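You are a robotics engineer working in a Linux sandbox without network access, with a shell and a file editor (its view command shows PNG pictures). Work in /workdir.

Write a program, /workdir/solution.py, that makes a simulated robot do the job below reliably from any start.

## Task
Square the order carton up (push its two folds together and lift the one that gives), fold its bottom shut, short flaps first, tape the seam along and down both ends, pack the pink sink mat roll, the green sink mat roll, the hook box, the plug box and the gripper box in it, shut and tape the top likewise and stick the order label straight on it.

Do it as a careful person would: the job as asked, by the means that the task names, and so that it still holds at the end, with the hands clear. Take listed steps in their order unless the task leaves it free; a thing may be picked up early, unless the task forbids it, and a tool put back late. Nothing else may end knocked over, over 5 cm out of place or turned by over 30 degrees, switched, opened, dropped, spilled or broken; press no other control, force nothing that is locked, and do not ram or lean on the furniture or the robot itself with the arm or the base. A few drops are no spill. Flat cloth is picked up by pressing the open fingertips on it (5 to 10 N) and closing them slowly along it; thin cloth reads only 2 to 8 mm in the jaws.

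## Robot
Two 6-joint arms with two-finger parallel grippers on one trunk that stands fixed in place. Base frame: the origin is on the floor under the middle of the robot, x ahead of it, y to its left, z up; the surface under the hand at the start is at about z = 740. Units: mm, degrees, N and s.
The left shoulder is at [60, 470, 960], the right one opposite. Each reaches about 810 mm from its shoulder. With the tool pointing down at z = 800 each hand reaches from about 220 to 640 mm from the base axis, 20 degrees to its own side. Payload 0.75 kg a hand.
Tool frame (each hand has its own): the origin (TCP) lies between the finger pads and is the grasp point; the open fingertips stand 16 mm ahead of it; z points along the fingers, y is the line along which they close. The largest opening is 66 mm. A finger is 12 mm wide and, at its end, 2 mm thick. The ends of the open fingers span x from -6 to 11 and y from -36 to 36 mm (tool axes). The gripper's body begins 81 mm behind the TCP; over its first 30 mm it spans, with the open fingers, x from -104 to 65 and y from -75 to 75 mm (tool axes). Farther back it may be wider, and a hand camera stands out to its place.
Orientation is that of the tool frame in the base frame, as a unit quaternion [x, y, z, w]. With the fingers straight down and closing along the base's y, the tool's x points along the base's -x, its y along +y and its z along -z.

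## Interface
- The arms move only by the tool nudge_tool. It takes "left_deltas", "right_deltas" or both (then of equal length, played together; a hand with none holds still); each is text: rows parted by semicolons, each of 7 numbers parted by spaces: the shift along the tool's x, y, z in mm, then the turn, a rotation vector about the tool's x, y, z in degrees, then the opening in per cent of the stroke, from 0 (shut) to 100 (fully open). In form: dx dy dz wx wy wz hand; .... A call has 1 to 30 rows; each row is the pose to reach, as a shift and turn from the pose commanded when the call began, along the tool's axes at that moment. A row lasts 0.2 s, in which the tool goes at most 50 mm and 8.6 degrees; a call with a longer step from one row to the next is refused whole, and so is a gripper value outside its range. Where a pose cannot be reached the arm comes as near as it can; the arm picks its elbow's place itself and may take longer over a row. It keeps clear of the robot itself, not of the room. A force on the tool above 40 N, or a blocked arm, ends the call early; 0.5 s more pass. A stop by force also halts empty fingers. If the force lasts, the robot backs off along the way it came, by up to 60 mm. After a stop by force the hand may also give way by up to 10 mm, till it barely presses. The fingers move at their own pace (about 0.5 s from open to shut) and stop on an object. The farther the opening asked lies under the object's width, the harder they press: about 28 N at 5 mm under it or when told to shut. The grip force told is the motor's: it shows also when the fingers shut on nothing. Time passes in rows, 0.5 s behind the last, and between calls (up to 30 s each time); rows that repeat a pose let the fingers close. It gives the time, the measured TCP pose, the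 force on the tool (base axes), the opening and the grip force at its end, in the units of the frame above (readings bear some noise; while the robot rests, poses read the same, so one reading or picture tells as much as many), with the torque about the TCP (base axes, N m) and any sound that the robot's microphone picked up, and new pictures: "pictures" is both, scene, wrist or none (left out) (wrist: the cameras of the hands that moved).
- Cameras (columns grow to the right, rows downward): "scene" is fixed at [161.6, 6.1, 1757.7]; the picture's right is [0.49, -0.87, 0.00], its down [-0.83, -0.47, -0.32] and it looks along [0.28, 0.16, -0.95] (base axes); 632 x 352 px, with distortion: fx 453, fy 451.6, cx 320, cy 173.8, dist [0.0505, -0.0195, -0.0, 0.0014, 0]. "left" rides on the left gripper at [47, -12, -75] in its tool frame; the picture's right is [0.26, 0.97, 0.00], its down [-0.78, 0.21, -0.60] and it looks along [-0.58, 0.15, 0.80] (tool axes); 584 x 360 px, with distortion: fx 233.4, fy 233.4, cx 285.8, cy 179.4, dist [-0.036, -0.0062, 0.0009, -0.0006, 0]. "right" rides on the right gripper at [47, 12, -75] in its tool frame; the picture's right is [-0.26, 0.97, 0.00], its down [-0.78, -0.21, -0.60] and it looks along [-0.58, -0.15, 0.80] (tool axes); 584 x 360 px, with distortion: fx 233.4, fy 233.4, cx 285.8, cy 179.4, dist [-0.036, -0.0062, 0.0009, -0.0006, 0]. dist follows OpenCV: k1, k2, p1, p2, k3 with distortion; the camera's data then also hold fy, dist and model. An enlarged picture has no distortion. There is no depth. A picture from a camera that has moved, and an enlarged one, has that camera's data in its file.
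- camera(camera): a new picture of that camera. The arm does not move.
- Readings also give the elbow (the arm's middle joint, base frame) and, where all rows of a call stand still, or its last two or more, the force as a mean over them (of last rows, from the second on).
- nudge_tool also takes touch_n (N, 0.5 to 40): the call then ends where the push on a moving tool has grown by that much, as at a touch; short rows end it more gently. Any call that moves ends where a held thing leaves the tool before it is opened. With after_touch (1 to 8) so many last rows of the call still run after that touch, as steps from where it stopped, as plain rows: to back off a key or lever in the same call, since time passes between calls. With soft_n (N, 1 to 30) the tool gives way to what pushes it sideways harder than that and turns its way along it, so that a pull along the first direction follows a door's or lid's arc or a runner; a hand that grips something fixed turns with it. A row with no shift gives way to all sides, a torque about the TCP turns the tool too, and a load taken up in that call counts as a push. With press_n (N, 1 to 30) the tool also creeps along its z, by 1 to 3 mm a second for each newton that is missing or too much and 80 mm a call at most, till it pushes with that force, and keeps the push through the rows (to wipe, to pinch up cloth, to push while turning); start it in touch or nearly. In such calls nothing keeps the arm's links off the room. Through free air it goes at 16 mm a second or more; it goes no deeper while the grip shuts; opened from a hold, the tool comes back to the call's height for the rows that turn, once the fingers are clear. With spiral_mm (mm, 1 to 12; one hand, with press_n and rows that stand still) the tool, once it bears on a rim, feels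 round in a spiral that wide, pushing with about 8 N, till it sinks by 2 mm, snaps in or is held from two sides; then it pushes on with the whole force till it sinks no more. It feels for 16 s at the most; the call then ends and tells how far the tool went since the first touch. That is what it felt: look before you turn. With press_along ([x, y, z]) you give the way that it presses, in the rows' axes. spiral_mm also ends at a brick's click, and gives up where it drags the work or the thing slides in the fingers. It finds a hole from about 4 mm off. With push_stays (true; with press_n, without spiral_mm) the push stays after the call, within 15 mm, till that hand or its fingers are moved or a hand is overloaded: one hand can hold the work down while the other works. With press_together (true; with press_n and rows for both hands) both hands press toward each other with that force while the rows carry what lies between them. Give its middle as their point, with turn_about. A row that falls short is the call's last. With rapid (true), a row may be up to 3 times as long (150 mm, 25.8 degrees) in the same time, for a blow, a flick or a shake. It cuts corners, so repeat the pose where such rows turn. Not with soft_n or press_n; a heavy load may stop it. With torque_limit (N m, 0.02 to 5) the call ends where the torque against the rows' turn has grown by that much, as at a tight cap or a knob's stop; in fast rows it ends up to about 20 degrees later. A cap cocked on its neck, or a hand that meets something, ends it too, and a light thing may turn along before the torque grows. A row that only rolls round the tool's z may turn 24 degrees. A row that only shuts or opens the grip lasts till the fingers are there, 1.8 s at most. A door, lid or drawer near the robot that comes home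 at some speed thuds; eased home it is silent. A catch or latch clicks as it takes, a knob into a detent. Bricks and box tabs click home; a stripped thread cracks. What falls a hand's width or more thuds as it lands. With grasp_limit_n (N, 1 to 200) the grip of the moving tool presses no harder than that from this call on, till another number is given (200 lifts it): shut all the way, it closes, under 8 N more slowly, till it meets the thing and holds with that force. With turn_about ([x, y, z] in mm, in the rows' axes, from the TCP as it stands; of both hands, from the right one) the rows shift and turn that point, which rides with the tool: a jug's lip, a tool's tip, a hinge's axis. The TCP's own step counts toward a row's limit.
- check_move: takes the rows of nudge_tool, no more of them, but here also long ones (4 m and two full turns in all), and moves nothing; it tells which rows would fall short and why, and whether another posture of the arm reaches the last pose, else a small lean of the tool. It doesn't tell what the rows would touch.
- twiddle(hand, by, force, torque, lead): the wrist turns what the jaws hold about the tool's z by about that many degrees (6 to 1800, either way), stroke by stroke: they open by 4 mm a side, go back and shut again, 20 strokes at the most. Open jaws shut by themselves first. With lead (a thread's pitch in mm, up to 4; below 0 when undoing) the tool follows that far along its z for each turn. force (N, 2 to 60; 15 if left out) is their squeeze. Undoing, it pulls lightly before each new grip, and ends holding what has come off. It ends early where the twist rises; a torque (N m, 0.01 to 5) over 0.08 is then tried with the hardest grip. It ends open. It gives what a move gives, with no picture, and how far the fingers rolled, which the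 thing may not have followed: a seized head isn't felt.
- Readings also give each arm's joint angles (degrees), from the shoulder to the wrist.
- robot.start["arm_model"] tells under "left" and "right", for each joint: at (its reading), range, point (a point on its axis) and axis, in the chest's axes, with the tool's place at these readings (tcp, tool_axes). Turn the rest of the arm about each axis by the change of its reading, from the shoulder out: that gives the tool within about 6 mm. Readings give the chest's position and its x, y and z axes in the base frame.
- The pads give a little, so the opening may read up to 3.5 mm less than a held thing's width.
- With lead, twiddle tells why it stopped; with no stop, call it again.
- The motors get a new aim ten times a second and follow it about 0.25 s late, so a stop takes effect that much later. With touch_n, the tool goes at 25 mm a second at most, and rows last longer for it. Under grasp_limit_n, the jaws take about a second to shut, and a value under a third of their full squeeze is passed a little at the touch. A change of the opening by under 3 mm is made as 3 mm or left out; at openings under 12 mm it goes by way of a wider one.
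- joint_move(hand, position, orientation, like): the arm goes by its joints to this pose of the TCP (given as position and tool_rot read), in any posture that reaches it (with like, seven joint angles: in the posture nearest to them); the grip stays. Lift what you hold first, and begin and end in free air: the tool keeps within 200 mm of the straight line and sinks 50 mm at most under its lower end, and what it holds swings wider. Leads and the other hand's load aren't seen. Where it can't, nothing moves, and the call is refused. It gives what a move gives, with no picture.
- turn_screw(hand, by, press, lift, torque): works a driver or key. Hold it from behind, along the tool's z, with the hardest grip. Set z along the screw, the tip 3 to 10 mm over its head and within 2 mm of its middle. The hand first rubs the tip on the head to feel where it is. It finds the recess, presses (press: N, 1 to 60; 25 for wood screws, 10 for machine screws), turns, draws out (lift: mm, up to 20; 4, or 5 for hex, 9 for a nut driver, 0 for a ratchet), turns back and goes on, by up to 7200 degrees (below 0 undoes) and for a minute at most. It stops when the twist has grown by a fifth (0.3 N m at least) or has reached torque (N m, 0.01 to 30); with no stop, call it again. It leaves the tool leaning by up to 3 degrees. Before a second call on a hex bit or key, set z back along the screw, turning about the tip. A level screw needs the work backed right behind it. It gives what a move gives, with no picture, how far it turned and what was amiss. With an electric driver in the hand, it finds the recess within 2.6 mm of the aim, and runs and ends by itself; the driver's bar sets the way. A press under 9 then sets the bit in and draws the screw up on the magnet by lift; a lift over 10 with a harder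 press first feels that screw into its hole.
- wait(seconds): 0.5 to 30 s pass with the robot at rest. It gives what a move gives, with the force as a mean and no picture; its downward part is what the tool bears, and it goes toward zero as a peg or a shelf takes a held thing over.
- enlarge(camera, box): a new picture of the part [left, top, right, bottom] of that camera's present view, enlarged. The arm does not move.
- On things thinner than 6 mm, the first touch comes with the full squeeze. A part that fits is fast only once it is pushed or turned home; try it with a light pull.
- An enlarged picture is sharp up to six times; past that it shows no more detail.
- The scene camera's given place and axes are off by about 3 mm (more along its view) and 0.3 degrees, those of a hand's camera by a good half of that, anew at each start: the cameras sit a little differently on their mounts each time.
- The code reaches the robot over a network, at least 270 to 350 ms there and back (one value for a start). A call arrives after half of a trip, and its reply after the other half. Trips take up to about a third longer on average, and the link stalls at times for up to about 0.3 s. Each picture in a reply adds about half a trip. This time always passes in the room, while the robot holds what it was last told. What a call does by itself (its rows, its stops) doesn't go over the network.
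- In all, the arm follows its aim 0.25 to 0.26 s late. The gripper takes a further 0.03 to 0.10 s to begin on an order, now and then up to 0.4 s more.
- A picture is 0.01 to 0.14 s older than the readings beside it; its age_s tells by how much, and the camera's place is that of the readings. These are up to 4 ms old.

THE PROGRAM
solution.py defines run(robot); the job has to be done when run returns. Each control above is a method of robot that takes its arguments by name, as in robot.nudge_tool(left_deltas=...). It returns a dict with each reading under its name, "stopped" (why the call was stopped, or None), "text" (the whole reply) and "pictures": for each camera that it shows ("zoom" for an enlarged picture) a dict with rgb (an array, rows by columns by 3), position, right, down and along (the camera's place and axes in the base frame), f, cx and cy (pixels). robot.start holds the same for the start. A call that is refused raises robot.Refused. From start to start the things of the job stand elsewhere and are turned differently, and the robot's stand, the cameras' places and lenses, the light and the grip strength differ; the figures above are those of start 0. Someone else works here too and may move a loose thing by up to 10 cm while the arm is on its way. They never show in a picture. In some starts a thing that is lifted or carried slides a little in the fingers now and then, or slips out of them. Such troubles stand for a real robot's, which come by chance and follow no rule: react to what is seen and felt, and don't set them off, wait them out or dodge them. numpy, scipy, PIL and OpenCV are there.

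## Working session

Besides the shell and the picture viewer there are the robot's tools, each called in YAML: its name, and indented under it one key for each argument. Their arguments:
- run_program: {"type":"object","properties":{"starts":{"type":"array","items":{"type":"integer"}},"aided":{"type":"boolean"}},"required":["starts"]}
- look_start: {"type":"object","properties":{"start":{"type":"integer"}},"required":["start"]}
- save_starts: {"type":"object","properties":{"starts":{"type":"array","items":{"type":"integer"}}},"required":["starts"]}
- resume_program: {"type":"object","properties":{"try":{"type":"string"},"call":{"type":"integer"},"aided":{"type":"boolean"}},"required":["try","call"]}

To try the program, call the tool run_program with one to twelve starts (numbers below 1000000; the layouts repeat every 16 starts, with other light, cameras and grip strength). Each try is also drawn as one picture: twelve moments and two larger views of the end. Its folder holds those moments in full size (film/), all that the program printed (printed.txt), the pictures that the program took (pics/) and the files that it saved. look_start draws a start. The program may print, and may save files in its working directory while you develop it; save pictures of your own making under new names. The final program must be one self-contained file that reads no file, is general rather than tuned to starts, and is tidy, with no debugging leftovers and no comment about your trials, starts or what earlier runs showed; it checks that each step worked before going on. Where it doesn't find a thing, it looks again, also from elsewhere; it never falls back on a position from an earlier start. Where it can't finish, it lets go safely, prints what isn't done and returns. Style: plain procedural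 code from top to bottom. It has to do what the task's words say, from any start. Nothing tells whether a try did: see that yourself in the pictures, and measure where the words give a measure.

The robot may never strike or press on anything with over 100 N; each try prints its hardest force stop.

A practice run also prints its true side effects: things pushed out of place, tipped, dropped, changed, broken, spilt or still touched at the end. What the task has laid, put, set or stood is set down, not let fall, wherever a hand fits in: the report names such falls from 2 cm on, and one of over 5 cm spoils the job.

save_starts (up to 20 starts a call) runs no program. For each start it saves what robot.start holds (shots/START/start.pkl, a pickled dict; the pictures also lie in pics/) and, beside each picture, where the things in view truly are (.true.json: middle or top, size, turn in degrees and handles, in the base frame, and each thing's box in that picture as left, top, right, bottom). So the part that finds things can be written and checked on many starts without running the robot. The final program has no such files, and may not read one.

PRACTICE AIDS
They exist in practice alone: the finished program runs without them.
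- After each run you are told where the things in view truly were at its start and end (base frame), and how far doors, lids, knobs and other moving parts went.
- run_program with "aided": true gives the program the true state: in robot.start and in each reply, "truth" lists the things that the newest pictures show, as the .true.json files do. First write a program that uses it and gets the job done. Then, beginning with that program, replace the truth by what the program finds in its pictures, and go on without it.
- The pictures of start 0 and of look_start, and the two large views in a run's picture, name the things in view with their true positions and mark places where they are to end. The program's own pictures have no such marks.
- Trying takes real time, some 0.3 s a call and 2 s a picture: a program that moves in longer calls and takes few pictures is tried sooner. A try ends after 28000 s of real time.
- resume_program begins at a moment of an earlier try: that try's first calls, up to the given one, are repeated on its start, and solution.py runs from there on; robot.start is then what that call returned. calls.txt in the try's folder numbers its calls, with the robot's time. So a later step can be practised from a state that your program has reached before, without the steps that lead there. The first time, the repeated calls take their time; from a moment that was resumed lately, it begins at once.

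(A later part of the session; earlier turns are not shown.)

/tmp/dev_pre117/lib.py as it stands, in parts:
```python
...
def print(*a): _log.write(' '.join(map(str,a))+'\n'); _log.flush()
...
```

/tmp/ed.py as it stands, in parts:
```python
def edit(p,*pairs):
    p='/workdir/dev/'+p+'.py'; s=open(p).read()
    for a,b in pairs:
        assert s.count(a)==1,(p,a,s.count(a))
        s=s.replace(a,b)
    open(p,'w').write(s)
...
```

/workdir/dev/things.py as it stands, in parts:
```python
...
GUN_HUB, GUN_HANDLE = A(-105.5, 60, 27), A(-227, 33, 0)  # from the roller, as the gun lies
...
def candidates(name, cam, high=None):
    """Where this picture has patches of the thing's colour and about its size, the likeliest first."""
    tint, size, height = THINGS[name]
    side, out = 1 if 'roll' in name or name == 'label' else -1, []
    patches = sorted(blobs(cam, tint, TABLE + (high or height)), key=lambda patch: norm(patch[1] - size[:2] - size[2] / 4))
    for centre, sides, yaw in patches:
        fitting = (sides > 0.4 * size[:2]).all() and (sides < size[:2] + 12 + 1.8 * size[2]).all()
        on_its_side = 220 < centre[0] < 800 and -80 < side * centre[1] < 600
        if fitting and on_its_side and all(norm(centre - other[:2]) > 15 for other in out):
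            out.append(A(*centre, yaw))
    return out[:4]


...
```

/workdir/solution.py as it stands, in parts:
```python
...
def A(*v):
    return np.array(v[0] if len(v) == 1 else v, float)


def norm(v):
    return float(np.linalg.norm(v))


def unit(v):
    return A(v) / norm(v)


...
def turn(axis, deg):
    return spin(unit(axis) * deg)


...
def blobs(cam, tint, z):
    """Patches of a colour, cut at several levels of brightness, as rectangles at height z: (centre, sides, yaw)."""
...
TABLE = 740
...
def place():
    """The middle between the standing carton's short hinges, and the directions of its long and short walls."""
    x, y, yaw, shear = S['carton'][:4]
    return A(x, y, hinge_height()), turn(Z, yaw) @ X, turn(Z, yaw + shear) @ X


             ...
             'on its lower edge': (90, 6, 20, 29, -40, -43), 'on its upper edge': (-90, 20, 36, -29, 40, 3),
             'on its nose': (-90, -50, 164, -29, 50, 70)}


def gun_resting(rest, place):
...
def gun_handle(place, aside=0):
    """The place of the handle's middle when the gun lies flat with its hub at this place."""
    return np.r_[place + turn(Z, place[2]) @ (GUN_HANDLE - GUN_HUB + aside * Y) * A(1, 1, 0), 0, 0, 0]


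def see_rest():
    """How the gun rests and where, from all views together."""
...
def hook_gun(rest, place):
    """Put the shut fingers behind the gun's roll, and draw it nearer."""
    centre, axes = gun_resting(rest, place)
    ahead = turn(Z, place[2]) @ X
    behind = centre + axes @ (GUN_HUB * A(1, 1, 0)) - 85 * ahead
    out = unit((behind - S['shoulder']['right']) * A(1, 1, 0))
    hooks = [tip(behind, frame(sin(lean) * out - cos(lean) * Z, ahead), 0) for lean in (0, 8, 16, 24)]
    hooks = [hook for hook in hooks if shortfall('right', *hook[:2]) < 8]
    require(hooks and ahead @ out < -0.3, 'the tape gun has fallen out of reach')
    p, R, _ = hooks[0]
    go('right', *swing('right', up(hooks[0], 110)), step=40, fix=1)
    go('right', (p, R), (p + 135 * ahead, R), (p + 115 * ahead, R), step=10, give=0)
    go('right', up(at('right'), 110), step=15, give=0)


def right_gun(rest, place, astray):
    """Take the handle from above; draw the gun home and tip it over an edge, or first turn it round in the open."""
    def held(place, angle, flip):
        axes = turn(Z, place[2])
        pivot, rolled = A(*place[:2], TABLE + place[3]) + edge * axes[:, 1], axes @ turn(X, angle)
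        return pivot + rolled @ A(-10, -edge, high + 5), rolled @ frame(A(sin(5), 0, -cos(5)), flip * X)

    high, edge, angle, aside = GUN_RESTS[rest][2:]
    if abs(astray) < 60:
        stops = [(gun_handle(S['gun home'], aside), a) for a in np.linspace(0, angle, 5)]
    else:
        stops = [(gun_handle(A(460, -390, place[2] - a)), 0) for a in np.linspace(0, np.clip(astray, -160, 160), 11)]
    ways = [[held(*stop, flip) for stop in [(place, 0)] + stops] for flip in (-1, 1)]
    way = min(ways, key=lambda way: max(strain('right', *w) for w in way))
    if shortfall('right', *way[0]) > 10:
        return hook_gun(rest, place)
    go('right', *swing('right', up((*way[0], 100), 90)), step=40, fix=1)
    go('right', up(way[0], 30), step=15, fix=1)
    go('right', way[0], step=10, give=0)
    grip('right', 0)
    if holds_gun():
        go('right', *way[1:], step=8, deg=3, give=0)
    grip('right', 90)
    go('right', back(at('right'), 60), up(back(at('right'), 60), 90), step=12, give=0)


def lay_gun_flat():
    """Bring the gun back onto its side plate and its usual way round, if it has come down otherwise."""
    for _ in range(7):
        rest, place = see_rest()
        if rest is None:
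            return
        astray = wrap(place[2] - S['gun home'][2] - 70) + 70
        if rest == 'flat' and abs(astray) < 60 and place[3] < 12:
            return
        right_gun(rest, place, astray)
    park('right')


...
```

```bash
cd /workdir && sed -n 262,520p dev/tape.py
```

```text
def take_gun():
    """Lift the gun, anew if it slips or does not sit well, and bring it above the far wall."""
    for last in (False, False, False, True):
        place = grasp_gun()
        if S['gun drift'] is not None:
            S['gun home'], S['gun drift'] = place + S['gun drift'], None
        roll_gun(place, GUN_ROLL)
        if holds_gun():
            go('right', up(gun_rolled(place, GUN_ROLL[-1]), 70), gun_beside(), step=20, deg=5)
        T('gun up')
        if not holds_gun():
            leave_gun()
            continue
        see_gun()
        if sits_well() or last:
            break
        put_gun_back()
    S['shift'] = np.zeros(3)
    see_grasp()
    go('right', gun_at(152, -160, 30, 16), gun_at(152, 0, 30, 16), step=20, fix=1)
    see_gun()


def put_gun_back():
    """Lay the gun down where it was taken from, and slide it there if it has ended elsewhere."""
    home = S['gun home']
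    if holds_gun():
        go('right', gun_beside(), up(gun_rolled(home, GUN_ROLL[-1]), 70), step=20, deg=5)
    if holds_gun():
        see_grasp()
        go('right', up(gun_rolled(home, GUN_ROLL[-1]), 20), step=20, deg=5, fix=1)
        roll_gun(home, (*GUN_ROLL[::-1], 0))
    T('gun down')
    for last in (False, False, True):
        release_gun()
        place = recognise('tape gun', view('right'), home)
        if place is None:
            lay_gun_flat()
            place = find('tape gun', 'right')
        S['gun drift'] = A(*(home - place)[:2], wrap(home[2] - place[2]))
        T('note', 'drift', f1(S['gun drift']))
        if norm(S['gun drift'] * A(1, 1, 1.5)) < 20 or last:
            break
        grasp_gun()
        go('right', gun_rolled(home, 0), step=8, deg=3, give=10, fix=1)
    park('right')


def leave_gun():
    """Put the gun back from wherever it is held; if it has slipped out, see that it lies flat."""
    if 'gun' not in S['loads']['right']:
        return
    bear('right')
    if holds_gun():
        go('right', up(at('right'), max(0, hinge_height() + 55 - roller()[2])), step=10, give=0)
        put_gun_back()
    else:
        release_gun()
        lay_gun_flat()


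def on_seam(x, y, z):
    """A point given from the middle of the shut carton's upper side."""
    C, e, t = place()
    return C + x * e + y * t + (z + 6) * Z


def gun_at(x, y, z, lean):
    """The pose with the roller at this point. At the wall the gun is set a little askew, against its swivelling."""
    for skew in range(5 if z < 0 else 0, -13, -1):
        p, R = gun_pose(on_seam(x, y, z), gun_upright(lean, turn(Z, skew) @ place()[1]))
        if arm('right', p, R)[0][1] < 63 and reach('right', p, R) < 565:
            break
    return p, R


def roll(x, y, z, lean, press=(0, 0, 0), step=6):
    """Take the roller to a point, pressing so that this force comes back; what it is off by shifts the next aim."""
    require(holds_gun(), 'the tape gun slipped from the fingers')
    bear('right', press, ROLLER)
    p, R = gun_at(x, y, z, lean)
    go('right', (p + S['shift'], R), step=step, deg=4, give=0)
    error = on_seam(x, y, z) - roller()
    S['shift'] = limited(S['shift'] + error, 20)
    if norm(press):
        facing = unit(press)
        S['shift'] += (np.clip(-error[2], -8, 8) * facing[2] - S['shift'] @ facing) * facing
    T('roll', x, z, round(norm(press)), i0(-error @ turn(Z, S['carton'][2])), i0(S['shift']), TWIST(), *RL(), hands='right')
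    return norm(error)


def rips():
    """How often tape was heard to come off the roll since last asked."""
    count = S['heard'].count('rip')
    S['heard'].clear()
    return count


def face_wall(y, z):
    """Bring the roller before the far wall at this height; take the gun anew if it no longer sits well."""
    for last in (False, True):
        if roller()[2] > on_seam(0, 0, 0)[2]:
            go('right', gun_at(154, 0, 0, 12), step=12)
        roll(147, y, z, 7, step=10)
        see_gun()
        if sits_well() or last:
            break
        go('right', gun_at(154, 0, 0, 12), gun_at(152, 0, 30, 16), gun_at(152, -160, 30, 16), step=15)
        put_gun_back()
        take_gun()


def tape_wall():
    """Push the roller against the far wall at three heights, deeper and deeper till tape is heard to come off.

    On the upright carton the lowest push stays above the end of the bottom's strip.
    """
    for z in (-44 if S['upright'] else -50, -28, -11):
        for depth, y in ((15, -3), (20, -7), (23, 2), (26, -3)):
            face_wall(y, z)
            for x in (145, 141):
                roll(x, y, z, 7)
            rips()
            roll(136 - depth, y, z, 7, 3.5 * place()[1], step=30)
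            roll(145, y, z, 7, step=10)
            see_grasp()
            if rips():
                break


def tape_seam(stops):
    """Roll along the seam from stop to stop; go over a stretch again where no tape came off."""
    for start, x in zip(stops, stops[1:]):
        for y in (0, 0, 7, -7):
            rips()
            if roll(x, y, 14, 2, press=6.5 * Z, step=8) < 22 and rips():
                break
            roll(x, y, 28, 2)
            roll(start, y, 26, 2)
            see_gun()
            roll(start, y, 22, 2)
            roll(start, y, 14, 2, press=6.5 * Z)
        else:
            raise Trouble('the tape does not take on the seam')


def press_down(flat, newtons):
    """Hold the carton down with the left hand's fingertips."""
    go('left', up(flat, 30), step=15, fix=1)
    go('left', up(flat, 4), step=10, give=0)
    bear('left', newtons * Z, 16 * Z)
    go('left', flat, step=10, give=0)


def rock_off():
    """Rock the left hand's fingertips along the seam before lifting them, as their edge may bite into the board."""
    p, R = at('left')
    rocked = min((tip(p + 16 * R[:, 2], turn(place()[2], angle) @ R) for angle in (25, -25)),
                 key=lambda w: strain('left', *w) + strain('left', *up(w, 100)))
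    bear('left')
    go('left', rocked, deg=5, give=0)
    go('left', up(rocked, 60), step=15, give=0)


def tape_half():
    """Roll the tape up the far wall and along the seam past its middle, and tear it off."""
    _, e, _ = place()
    tape_wall()
    for x, z in ((143, 12), (128, 23)):
        roll(x, 0, z, 5)
    see_gun()
    for x, z in ((114, 23), (102, 21)):
        roll(x, 0, z, 2)
    roll(101, 0, 14, 2, press=7 * Z)
    tape_seam((101, 72))
    bear('left')
    go('left', up(at('left'), 5), step=5, give=0)
    go('left', shifted(at('left'), A(-10, 10, 30, 0, 0, 0)), step=15)
    press_down(tip(on_seam(10, 64, 0), turn(e, -45) @ frame(-Z, -e), 0), 10)
    T('hold')
    tape_seam((72, 38, 5, -28))
    for x, y, z in ((-32, 0, 45), (-45, -15, 130)):
        roll(x, y, z, 8, step=10)
    rock_off()
    park('left')


def tape_shows(cam, spots):
    """At each (x, z) on the seam: how much redder it is there than to either side; glare counts too."""
    across = np.r_[-44:-31, -15:16, 32:45]
    colours = sample(cam['rgb'], project(cam, [[on_seam(x, y, z) for y in across] for x, z in spots]))
    board = np.median(np.hstack([colours[:, :13], colours[:, -13:]]), 1)
    more = (np.median(colours[:, 13:-13], 1) - board) / board[:, :1]
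    return np.maximum(more[:, 0] - more[:, 1], more.min(1) / 2)


def taped(depth):
    """Whether tape shows on the seam's near half, and whether on its far half and this far down the far wall."""
    look([90] * 4)
    cam = view('scene', on_seam(0, 0, 0), 150)
    near, far = (tape_shows(cam, [(end * x, 0) for x in range(10, 111, 20)]) for end in (-1, 1))
    stand = on_seam(207, -76, 33), turn(Z, S['carton'][2]) @ frame(A(0.46, 0.53, -0.71), A(0.87, -0.4, 0.27)), 100
    go('right', *swing('right', up(stand, 70)), stand, step=40, hold=1)
    cam = view('right')
    go('right', up(stand, 70))
    park('right')
    error, _ = fit(lambda x: (S['panels'], [moved(cam, x, cam['position'])]), np.zeros(6), (3, 3, 3, 1, 1, 1),
                   CARDBOARD, spans=(20, 10, 5, 3), spacing=6)
    cam = moved(cam, error, cam['position'])
    WALL(cam, on_seam(LENGTH / 2 + BOARD, 0, 0), place()[2])
    wall = tape_shows(cam, [(LENGTH / 2 + BOARD, z) for z in np.arange(-depth, -10, 0.7)])
    wall = np.convolve(wall, np.ones(3) / 3, 'valid')
    T('note', 'tape', i0(100 * near), i0(100 * far), i0(100 * wall[::6]), round(wall.min() / np.median(wall), 2))
    return near.min() > 0.04, far.min() > 0.04 and wall.min() > max(0.04, 0.6 * np.median(wall))


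def turn_carton(goal):
    """Turn the shut carton to this yaw, stroke by stroke, with two opposite corners between the open fingers."""
    def home(yaw):
        return A(*spot()[:2], hinge_height() + 6) + (0 if S['upright'] else 24 * abs(sin(yaw))) * X - 10 * X

    def stroke(corner):
        """How far the left hand can take this corner round."""
        bearing = wrap(yaw + np.degrees(np.arctan2(corner[1] * WIDTH, corner[0] * LENGTH)))
        return round(np.clip(goal - yaw, 28 - bearing, 145 - bearing)) * (28 <= bearing <= 160), bearing

    def cage(more, off=0, high=0):
        M, centre, out = turn(Z, yaw + more), home(yaw + more) + (start - home(yaw)) * (1 - more / by), {}
        for h, side in SIDE.items():
            outward, way = side * M @ unit(corner), unit(A(0.25, -0.35 * side, -0.9))
            point = centre + side * M @ (corner * A(LENGTH / 2 + BOARD, WIDTH / 2 + BOARD, 0)) + (off - 13) * outward
            out[h] = tip(point + 33 * way + high * Z, frame(way, outward), 100)
        return out

    def carry(*cages, **how):
        move(**{h: [c[h] for c in cages] for h in HANDS}, **how)

    slack = 3
    for tolerance in (4, 4, 4, 4, 6, 8, 10):
        start, yaw = on_seam(0, 0, 0), S['carton'][2]
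        if abs(goal - yaw) < tolerance:
            S['carton'][2] = wrap(yaw, 180)
            return place()
        corner = max(A([1, 1, 0], [-1, 1, 0], [-1, -1, 0], [1, -1, 0]), key=lambda c: (abs(stroke(c)[0]), stroke(c)[1]))
        by = stroke(corner)[0]
        move(step=45, **{h: swing(h, w) for h, w in cage(0, 41, 72).items()})
        carry(cage(0, 41), step=20, fix=1)
        carry(cage(0), step=8, give=0)
        T('caged', pic=True)
        angles = np.linspace(0, by + slack * np.sign(by), abs(by) // 8 + 2)[1:]
        carry(*map(cage, angles), cage(by), step=10, deg=4, give=0)
        T('spun', pic=True)
        carry(cage(by, 41), cage(by, 41, 72), step=15, give=0)
        park(*HANDS)
        S['carton'][:3] = *(home(yaw + by) + 10 * X)[:2], yaw + by
        look([90] * 4)
        slack = np.clip(slack + 0.7 * (yaw + by - S['carton'][2]) * np.sign(by), 0, 14)
    raise Trouble('the carton does not turn')
```

```bash
cd /workdir && grep -n "patches = sorted(blobs" -B1 -A2 dev/things.py && cat > /tmp/e1.py <<'EOF'
exec(open('/tmp/ed.py').read())
edit('tape',("""    ahead = turn(Z, place[2]) @ X
    behind = centre + axes @ (GUN_HUB * A(1, 1, 0)) - 85 * ahead
""","""    hub = centre + axes @ (GUN_HUB * A(1, 1, 0))
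    ahead = unit(turn(Z, place[2]) @ X + unit((GUN_CLEARING - hub) * A(1, 1, 0)))
    behind = hub - 85 * ahead
"""),
("stops = [(gun_handle(A(460, -390, place[2] - a)), 0) for a in np.linspace(0, np.clip(astray, -160, 160), 11)]",
 "turns = np.linspace(0, np.clip(astray, -160, 160), 11)\n        stops = [(gun_handle(GUN_CLEARING + (place[2] - a) * Z), 0) for a in turns]"),
("""             'on its nose': (-90, -50, 164, -29, 50, 70)}
""","""             'on its nose': (-90, -50, 164, -29, 50, 70)}
GUN_CLEARING = A(460, -390, 0)
"""),
("for _ in range(7):\n        rest, place = see_rest()","for _ in range(8):\n        rest, place = see_rest()"))
edit('things',("""    patches = sorted(blobs(cam, tint, TABLE + (high or height)), key=lambda patch: norm(patch[1] - size[:2] - size[2] / 4))
    for centre, sides, yaw in patches:
""","""    patches = blobs(cam, tint, TABLE + (high or height))
    for centre, sides, yaw in sorted(patches, key=lambda patch: norm(patch[1] - size[:2] - size[2] / 4)):
"""))
EOF
python3 /tmp/e1.py && python3 mk.py && cp solution.py final_119.py && diff <(cat final_110.py) solution.py | head -300
```

```text
39-    side, out = 1 if 'roll' in name or name == 'label' else -1, []
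40:    patches = sorted(blobs(cam, tint, TABLE + (high or height)), key=lambda patch: norm(patch[1] - size[:2] - size[2] / 4))
41-    for centre, sides, yaw in patches:
42-        fitting = (sides > 0.4 * size[:2]).all() and (sides < size[:2] + 12 + 1.8 * size[2]).all()
undefined set()
unused top ['run'] []
2003 lines; 0 long
760c760
< def candidates(name, cam):
---
> def candidates(name, cam, high=None):
764,765c764,765
<     patches = sorted(blobs(cam, tint, TABLE + height), key=lambda patch: norm(patch[1] - size[:2] - size[2] / 4))
<     for centre, sides, yaw in patches:
---
>     patches = blobs(cam, tint, TABLE + (high or height))
>     for centre, sides, yaw in sorted(patches, key=lambda patch: norm(patch[1] - size[:2] - size[2] / 4)):
1179c1179,1180
<     go('right', (at('right')[0] - 38 * e + 8 * Z, at('right')[1]), step=12, give=0)
---
>     p, R = pose('right')[0] + 7 * flap_way(right, -31), at('right')[1]
>     go('right', (p, R), (p - 62 * e + 20 * flap_way(right, 45), R), step=12, hold=1)
1284c1285,1289
< GUN_AWAY = A(480, -260, 920), gun_upright(10)
---
> def gun_beside():
>     """The gun on its way, beside the carton and level with its upper side."""
>     return gun_pose(A(480, -260, hinge_height()), gun_upright(10))
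> 
> 
1307,1309c1312,1329
< # The ways in which the gun can rest, by its roll about its length: how far its nose points up, how high its handle
< # lies, how far to the handle's left the edge is over which it is tipped towards lying flat, and by what angle.
< GUN_RESTS = {0: (0, 29, 0, 0), 90: (6, 20, 29, -40), -90: (20, 36, -29, 40), 180: (0, 28, -81, 80)}
---
> # The ways in which the gun can rest: its roll about its length, how far its nose points up and how high its handle
> # lies; then how far left of the handle it is tipped over an edge, by what angle, and how far left of its place.
> GUN_RESTS = {'flat': (0, 0, 29, 0, 0, 0), 'overturned': (180, 0, 28, -81, 80, 45),
>              'on its lower edge': (90, 6, 20, 29, -40, -43), 'on its upper edge': (-90, 20, 36, -29, 40, 3),
>              'on its nose': (-90, -50, 164, -29, 50, 70)}
> GUN_CLEARING = A(460, -390, 0)
> 
> 
> def gun_resting(rest, place):
>     """The roller and axes of a resting gun, from its handle's x, y and yaw and how it is raised and tilted besides."""
>     roll, pitch, high = GUN_RESTS[rest][:3]
>     axes = turn(Z, place[2]) @ turn(Y, -pitch - place[4]) @ turn(X, roll + place[5])
>     return A(*place[:2], TABLE + high + place[3]) - axes @ GUN_HANDLE, axes
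> 
> 
> def gun_handle(place, aside=0):
>     """The place of the handle's middle when the gun lies flat with its hub at this place."""
>     return np.r_[place + turn(Z, place[2]) @ (GUN_HANDLE - GUN_HUB + aside * Y) * A(1, 1, 0), 0, 0, 0]
1313,1319c1333,1351
<     """How the gun rests, and the place (x, y, yaw) of its handle's middle, from all views together."""
<     def model(place, rest):
<         pitch, high = GUN_RESTS[rest][:2]
<         axes = turn(Z, place[2]) @ turn(Y, -pitch) @ turn(X, rest)
<         centre = A(*place[:2], TABLE + high) - axes @ GUN_HANDLE
<         parts, plate = gun_parts(centre, axes), solid(centre + axes @ A(-85, 35, -27.5), axes, 170, 70, 3)
<         return parts[:8], [{**cam, 'hiding': cam['hiding'] + S['panels'] + parts[8:] + [plate]} for cam in cams]
---
>     """How the gun rests and where, from all views together."""
>     def model(rest, place):
>         centre, axes = gun_resting(rest, place)
>         parts = gun_parts(centre, axes)
>         plate = [solid(centre + axes @ A(u, v, -27.5), axes @ turn(Z, a), *size, 3)
>                  for u, v, a, *size in ((-131, 43, 0, 102, 62), (-58, 30, -32, 104, 40))]
>         return parts[:8], [{**cam, 'hiding': cam['hiding'] + S['panels'] + parts[8:] + plate} for cam in cams]
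> 
>     def attempt(rest, guess):
>         return rest, *fit(lambda x: model(rest, x), guess, (15, 15, 15, 10, 6, 9), tinted(14, 24, 0.3),
>                           spans=(30, 15, 8, 4, 3), spacing=8)
> 
>     def score(result):
>         """How much of the outline fits, provided that the roll has the colour of this tape."""
>         rest, place, found = result
>         centre, axes = gun_resting(rest, place)
>         ring = [centre + axes @ (GUN_HUB * A(1, 1, 0) + 46 * turn(Z, a) @ X) for a in range(0, 360, 20)]
>         orange = np.mean([sample(mask, project(cam, [ring])) for cam, mask in zip(cams, tape_masks)])
>         return found[:, 0].sum() * share(found) ** 3 * min(orange, 0.15)
1322,1331c1354,1380
<     cams, guesses = list(views('right')), []
<     if sum(search('tape gun', cam) is not None for cam in cams) > 1:
<         return 0, None
<     for guess in (guess for cam in cams for guess in candidates('gun handle', cam)[:2]):
<         if all(norm(guess - other) > 15 for other in guesses):
<             guesses.append(guess)
<     fits = [(rest, *fit(lambda x: model(x, rest), guess + A(0, 0, more), (15, 15, 15), gun_tint,
<                         spans=(30, 15, 8, 4, 3), spacing=8))
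<             for guess in guesses for more in (0, 180) for rest in GUN_RESTS]
<     return max((f for f in fits if share(f[2]) > 0.5), key=lambda f: f[2][:, 0].sum(), default=(0, None))[:2]
---
>     cams, fits = list(views('right')), []
>     tape_masks = [tinted(29, 11, 0.4)(cam['rgb']).astype(np.float32) for cam in cams]
>     for rest, (_, pitch, high, *_) in GUN_RESTS.items():
>         handles = [guess for cam in cams for guess in candidates('gun handle', cam, high)[:2]]
>         for k, guess in enumerate(handles):
>             if all(norm(guess[:2] - other[:2]) > 25 for other in handles[:k]):
>                 turns = range(0, 360, 180 if pitch > -30 else 60)
>                 fits += [attempt(rest, np.r_[guess + more * Z, 0, 0, 0]) for more in turns]
>     fits = [attempt(rest, place * A(1, 1, 1, 0, 0, 0) + A(0, 0, 0, raised, 0, 0))
>             for rest, place, _ in sorted(fits, key=score)[-5:] for raised in (0, 30)] + fits
>     return max((f for f in fits if share(f[2]) > 0.45), key=score, default=(None, None))[:2]
> 
> 
> def hook_gun(rest, place):
>     """Put the shut fingers behind the gun's roll, and draw it nearer."""
>     centre, axes = gun_resting(rest, place)
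>     hub = centre + axes @ (GUN_HUB * A(1, 1, 0))
>     ahead = unit(turn(Z, place[2]) @ X + unit((GUN_CLEARING - hub) * A(1, 1, 0)))
>     behind = hub - 85 * ahead
>     out = unit((behind - S['shoulder']['right']) * A(1, 1, 0))
>     hooks = [tip(behind, frame(sin(lean) * out - cos(lean) * Z, ahead), 0) for lean in (0, 8, 16, 24)]
>     hooks = [hook for hook in hooks if shortfall('right', *hook[:2]) < 8]
>     require(hooks and ahead @ out < -0.3, 'the tape gun has fallen out of reach')
>     p, R, _ = hooks[0]
>     go('right', *swing('right', up(hooks[0], 110)), step=40, fix=1)
>     go('right', (p, R), (p + 135 * ahead, R), (p + 115 * ahead, R), step=10, give=0)
>     go('right', up(at('right'), 110), step=15, give=0)
1334,1335c1383,1384
< def tip_gun(rest, place):
<     """Take the handle from above and tip the gun over an edge; draw it home first if it points that way round."""
---
> def right_gun(rest, place, astray):
>     """Take the handle from above; draw the gun home and tip it over an edge, or first turn it round in the open."""
1338c1387
<         pivot, rolled = A(*place[:2], TABLE) + edge * axes[:, 1], axes @ turn(X, angle)
---
>         pivot, rolled = A(*place[:2], TABLE + place[3]) + edge * axes[:, 1], axes @ turn(X, angle)
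1341,1345c1390,1396
<     _, high, edge, angle = GUN_RESTS[rest]
<     home = S['gun home']
<     beside = turn(Z, home[2]) @ (GUN_HANDLE - GUN_HUB - (20 + 0.8 * edge) * Y)
<     goal = A(*(home + beside)[:2], home[2]) if abs(wrap(home[2] - place[2])) < 60 else place
<     ways = [[held(place, 0, flip)] + [held(goal, a, flip) for a in np.linspace(0, angle, 5)] for flip in (-1, 1)]
---
>     high, edge, angle, aside = GUN_RESTS[rest][2:]
>     if abs(astray) < 60:
>         stops = [(gun_handle(S['gun home'], aside), a) for a in np.linspace(0, angle, 5)]
>     else:
>         turns = np.linspace(0, np.clip(astray, -160, 160), 11)
>         stops = [(gun_handle(GUN_CLEARING + (place[2] - a) * Z), 0) for a in turns]
>     ways = [[held(*stop, flip) for stop in [(place, 0)] + stops] for flip in (-1, 1)]
1347c1398,1399
<     require(max(shortfall('right', *w) for w in way) < 15, 'the tape gun has fallen out of reach')
---
>     if shortfall('right', *way[0]) > 10:
>         return hook_gun(rest, place)
1359,1360c1411,1412
<     """Turn the gun back onto its side plate if it has come down on an edge or on its hub."""
<     for _ in range(4):
---
>     """Bring the gun back onto its side plate and its usual way round, if it has come down otherwise."""
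>     for _ in range(8):
1362c1414
<         if rest == 0:
---
>         if rest is None:
1364c1416,1419
<         tip_gun(rest, place)
---
>         astray = wrap(place[2] - S['gun home'][2] - 70) + 70
>         if rest == 'flat' and abs(astray) < 60 and place[3] < 12:
>             return
>         right_gun(rest, place, astray)
1395c1450
<             go('right', up(gun_rolled(place, GUN_ROLL[-1]), 70), gun_pose(*GUN_AWAY), step=20, deg=5)
---
>             go('right', up(gun_rolled(place, GUN_ROLL[-1]), 70), gun_beside(), step=20, deg=5)
1412c1467,1468
<     go('right', gun_pose(*GUN_AWAY), up(gun_rolled(home, GUN_ROLL[-1]), 70), step=20, deg=5)
---
>     if holds_gun():
>         go('right', gun_beside(), up(gun_rolled(home, GUN_ROLL[-1]), 70), step=20, deg=5)
1437c1493
<         go('right', up(at('right'), max(0, hinge_height() + 40 - roller()[2])), step=10, give=0)
---
>         go('right', up(at('right'), max(0, hinge_height() + 55 - roller()[2])), step=10, give=0)
1647c1703,1707
<         put_gun_back()
---
>         try:
>             put_gun_back()
>         except Trouble as trouble:
>             print(f'The tape gun is not back in its place, as {trouble}.')
>             park('right')
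```

```bash
cd /workdir && cmp solution.py final_119.py && python3 -c "import ast;ast.parse(open('solution.py').read());print('ok')" && grep -n "^def run" -A60 solution.py && ls runs | tail -3
```

```text
ok
1990:def run(robot):
1991-    begin(robot)
1992-    steps = [('find the carton', calibrate), ('square the carton up', square_up), ('stand it bottom up', stand_up),
1993-             ('shut and tape the bottom', seal), ('turn the carton over', turn_over), ('pack the goods', pack),
1994-             ('shut and tape the top', seal), ('stick the label on', stick_label)]
1995-    for k, (name, step) in enumerate(steps):
1996-        try:
1997-            step()
1998-        except (Trouble, robot.Refused) as trouble:
1999-            print(f'Stopped, as {trouble}. Not done: ' + '; '.join(left for left, _ in steps[k:]) + '.')
2000-            with contextlib.suppress(Trouble, robot.Refused):
2001-                let_go()
2002-            return
2003-        print(f'Done: {name}.')
118_start3
118_start5
118_start6
```

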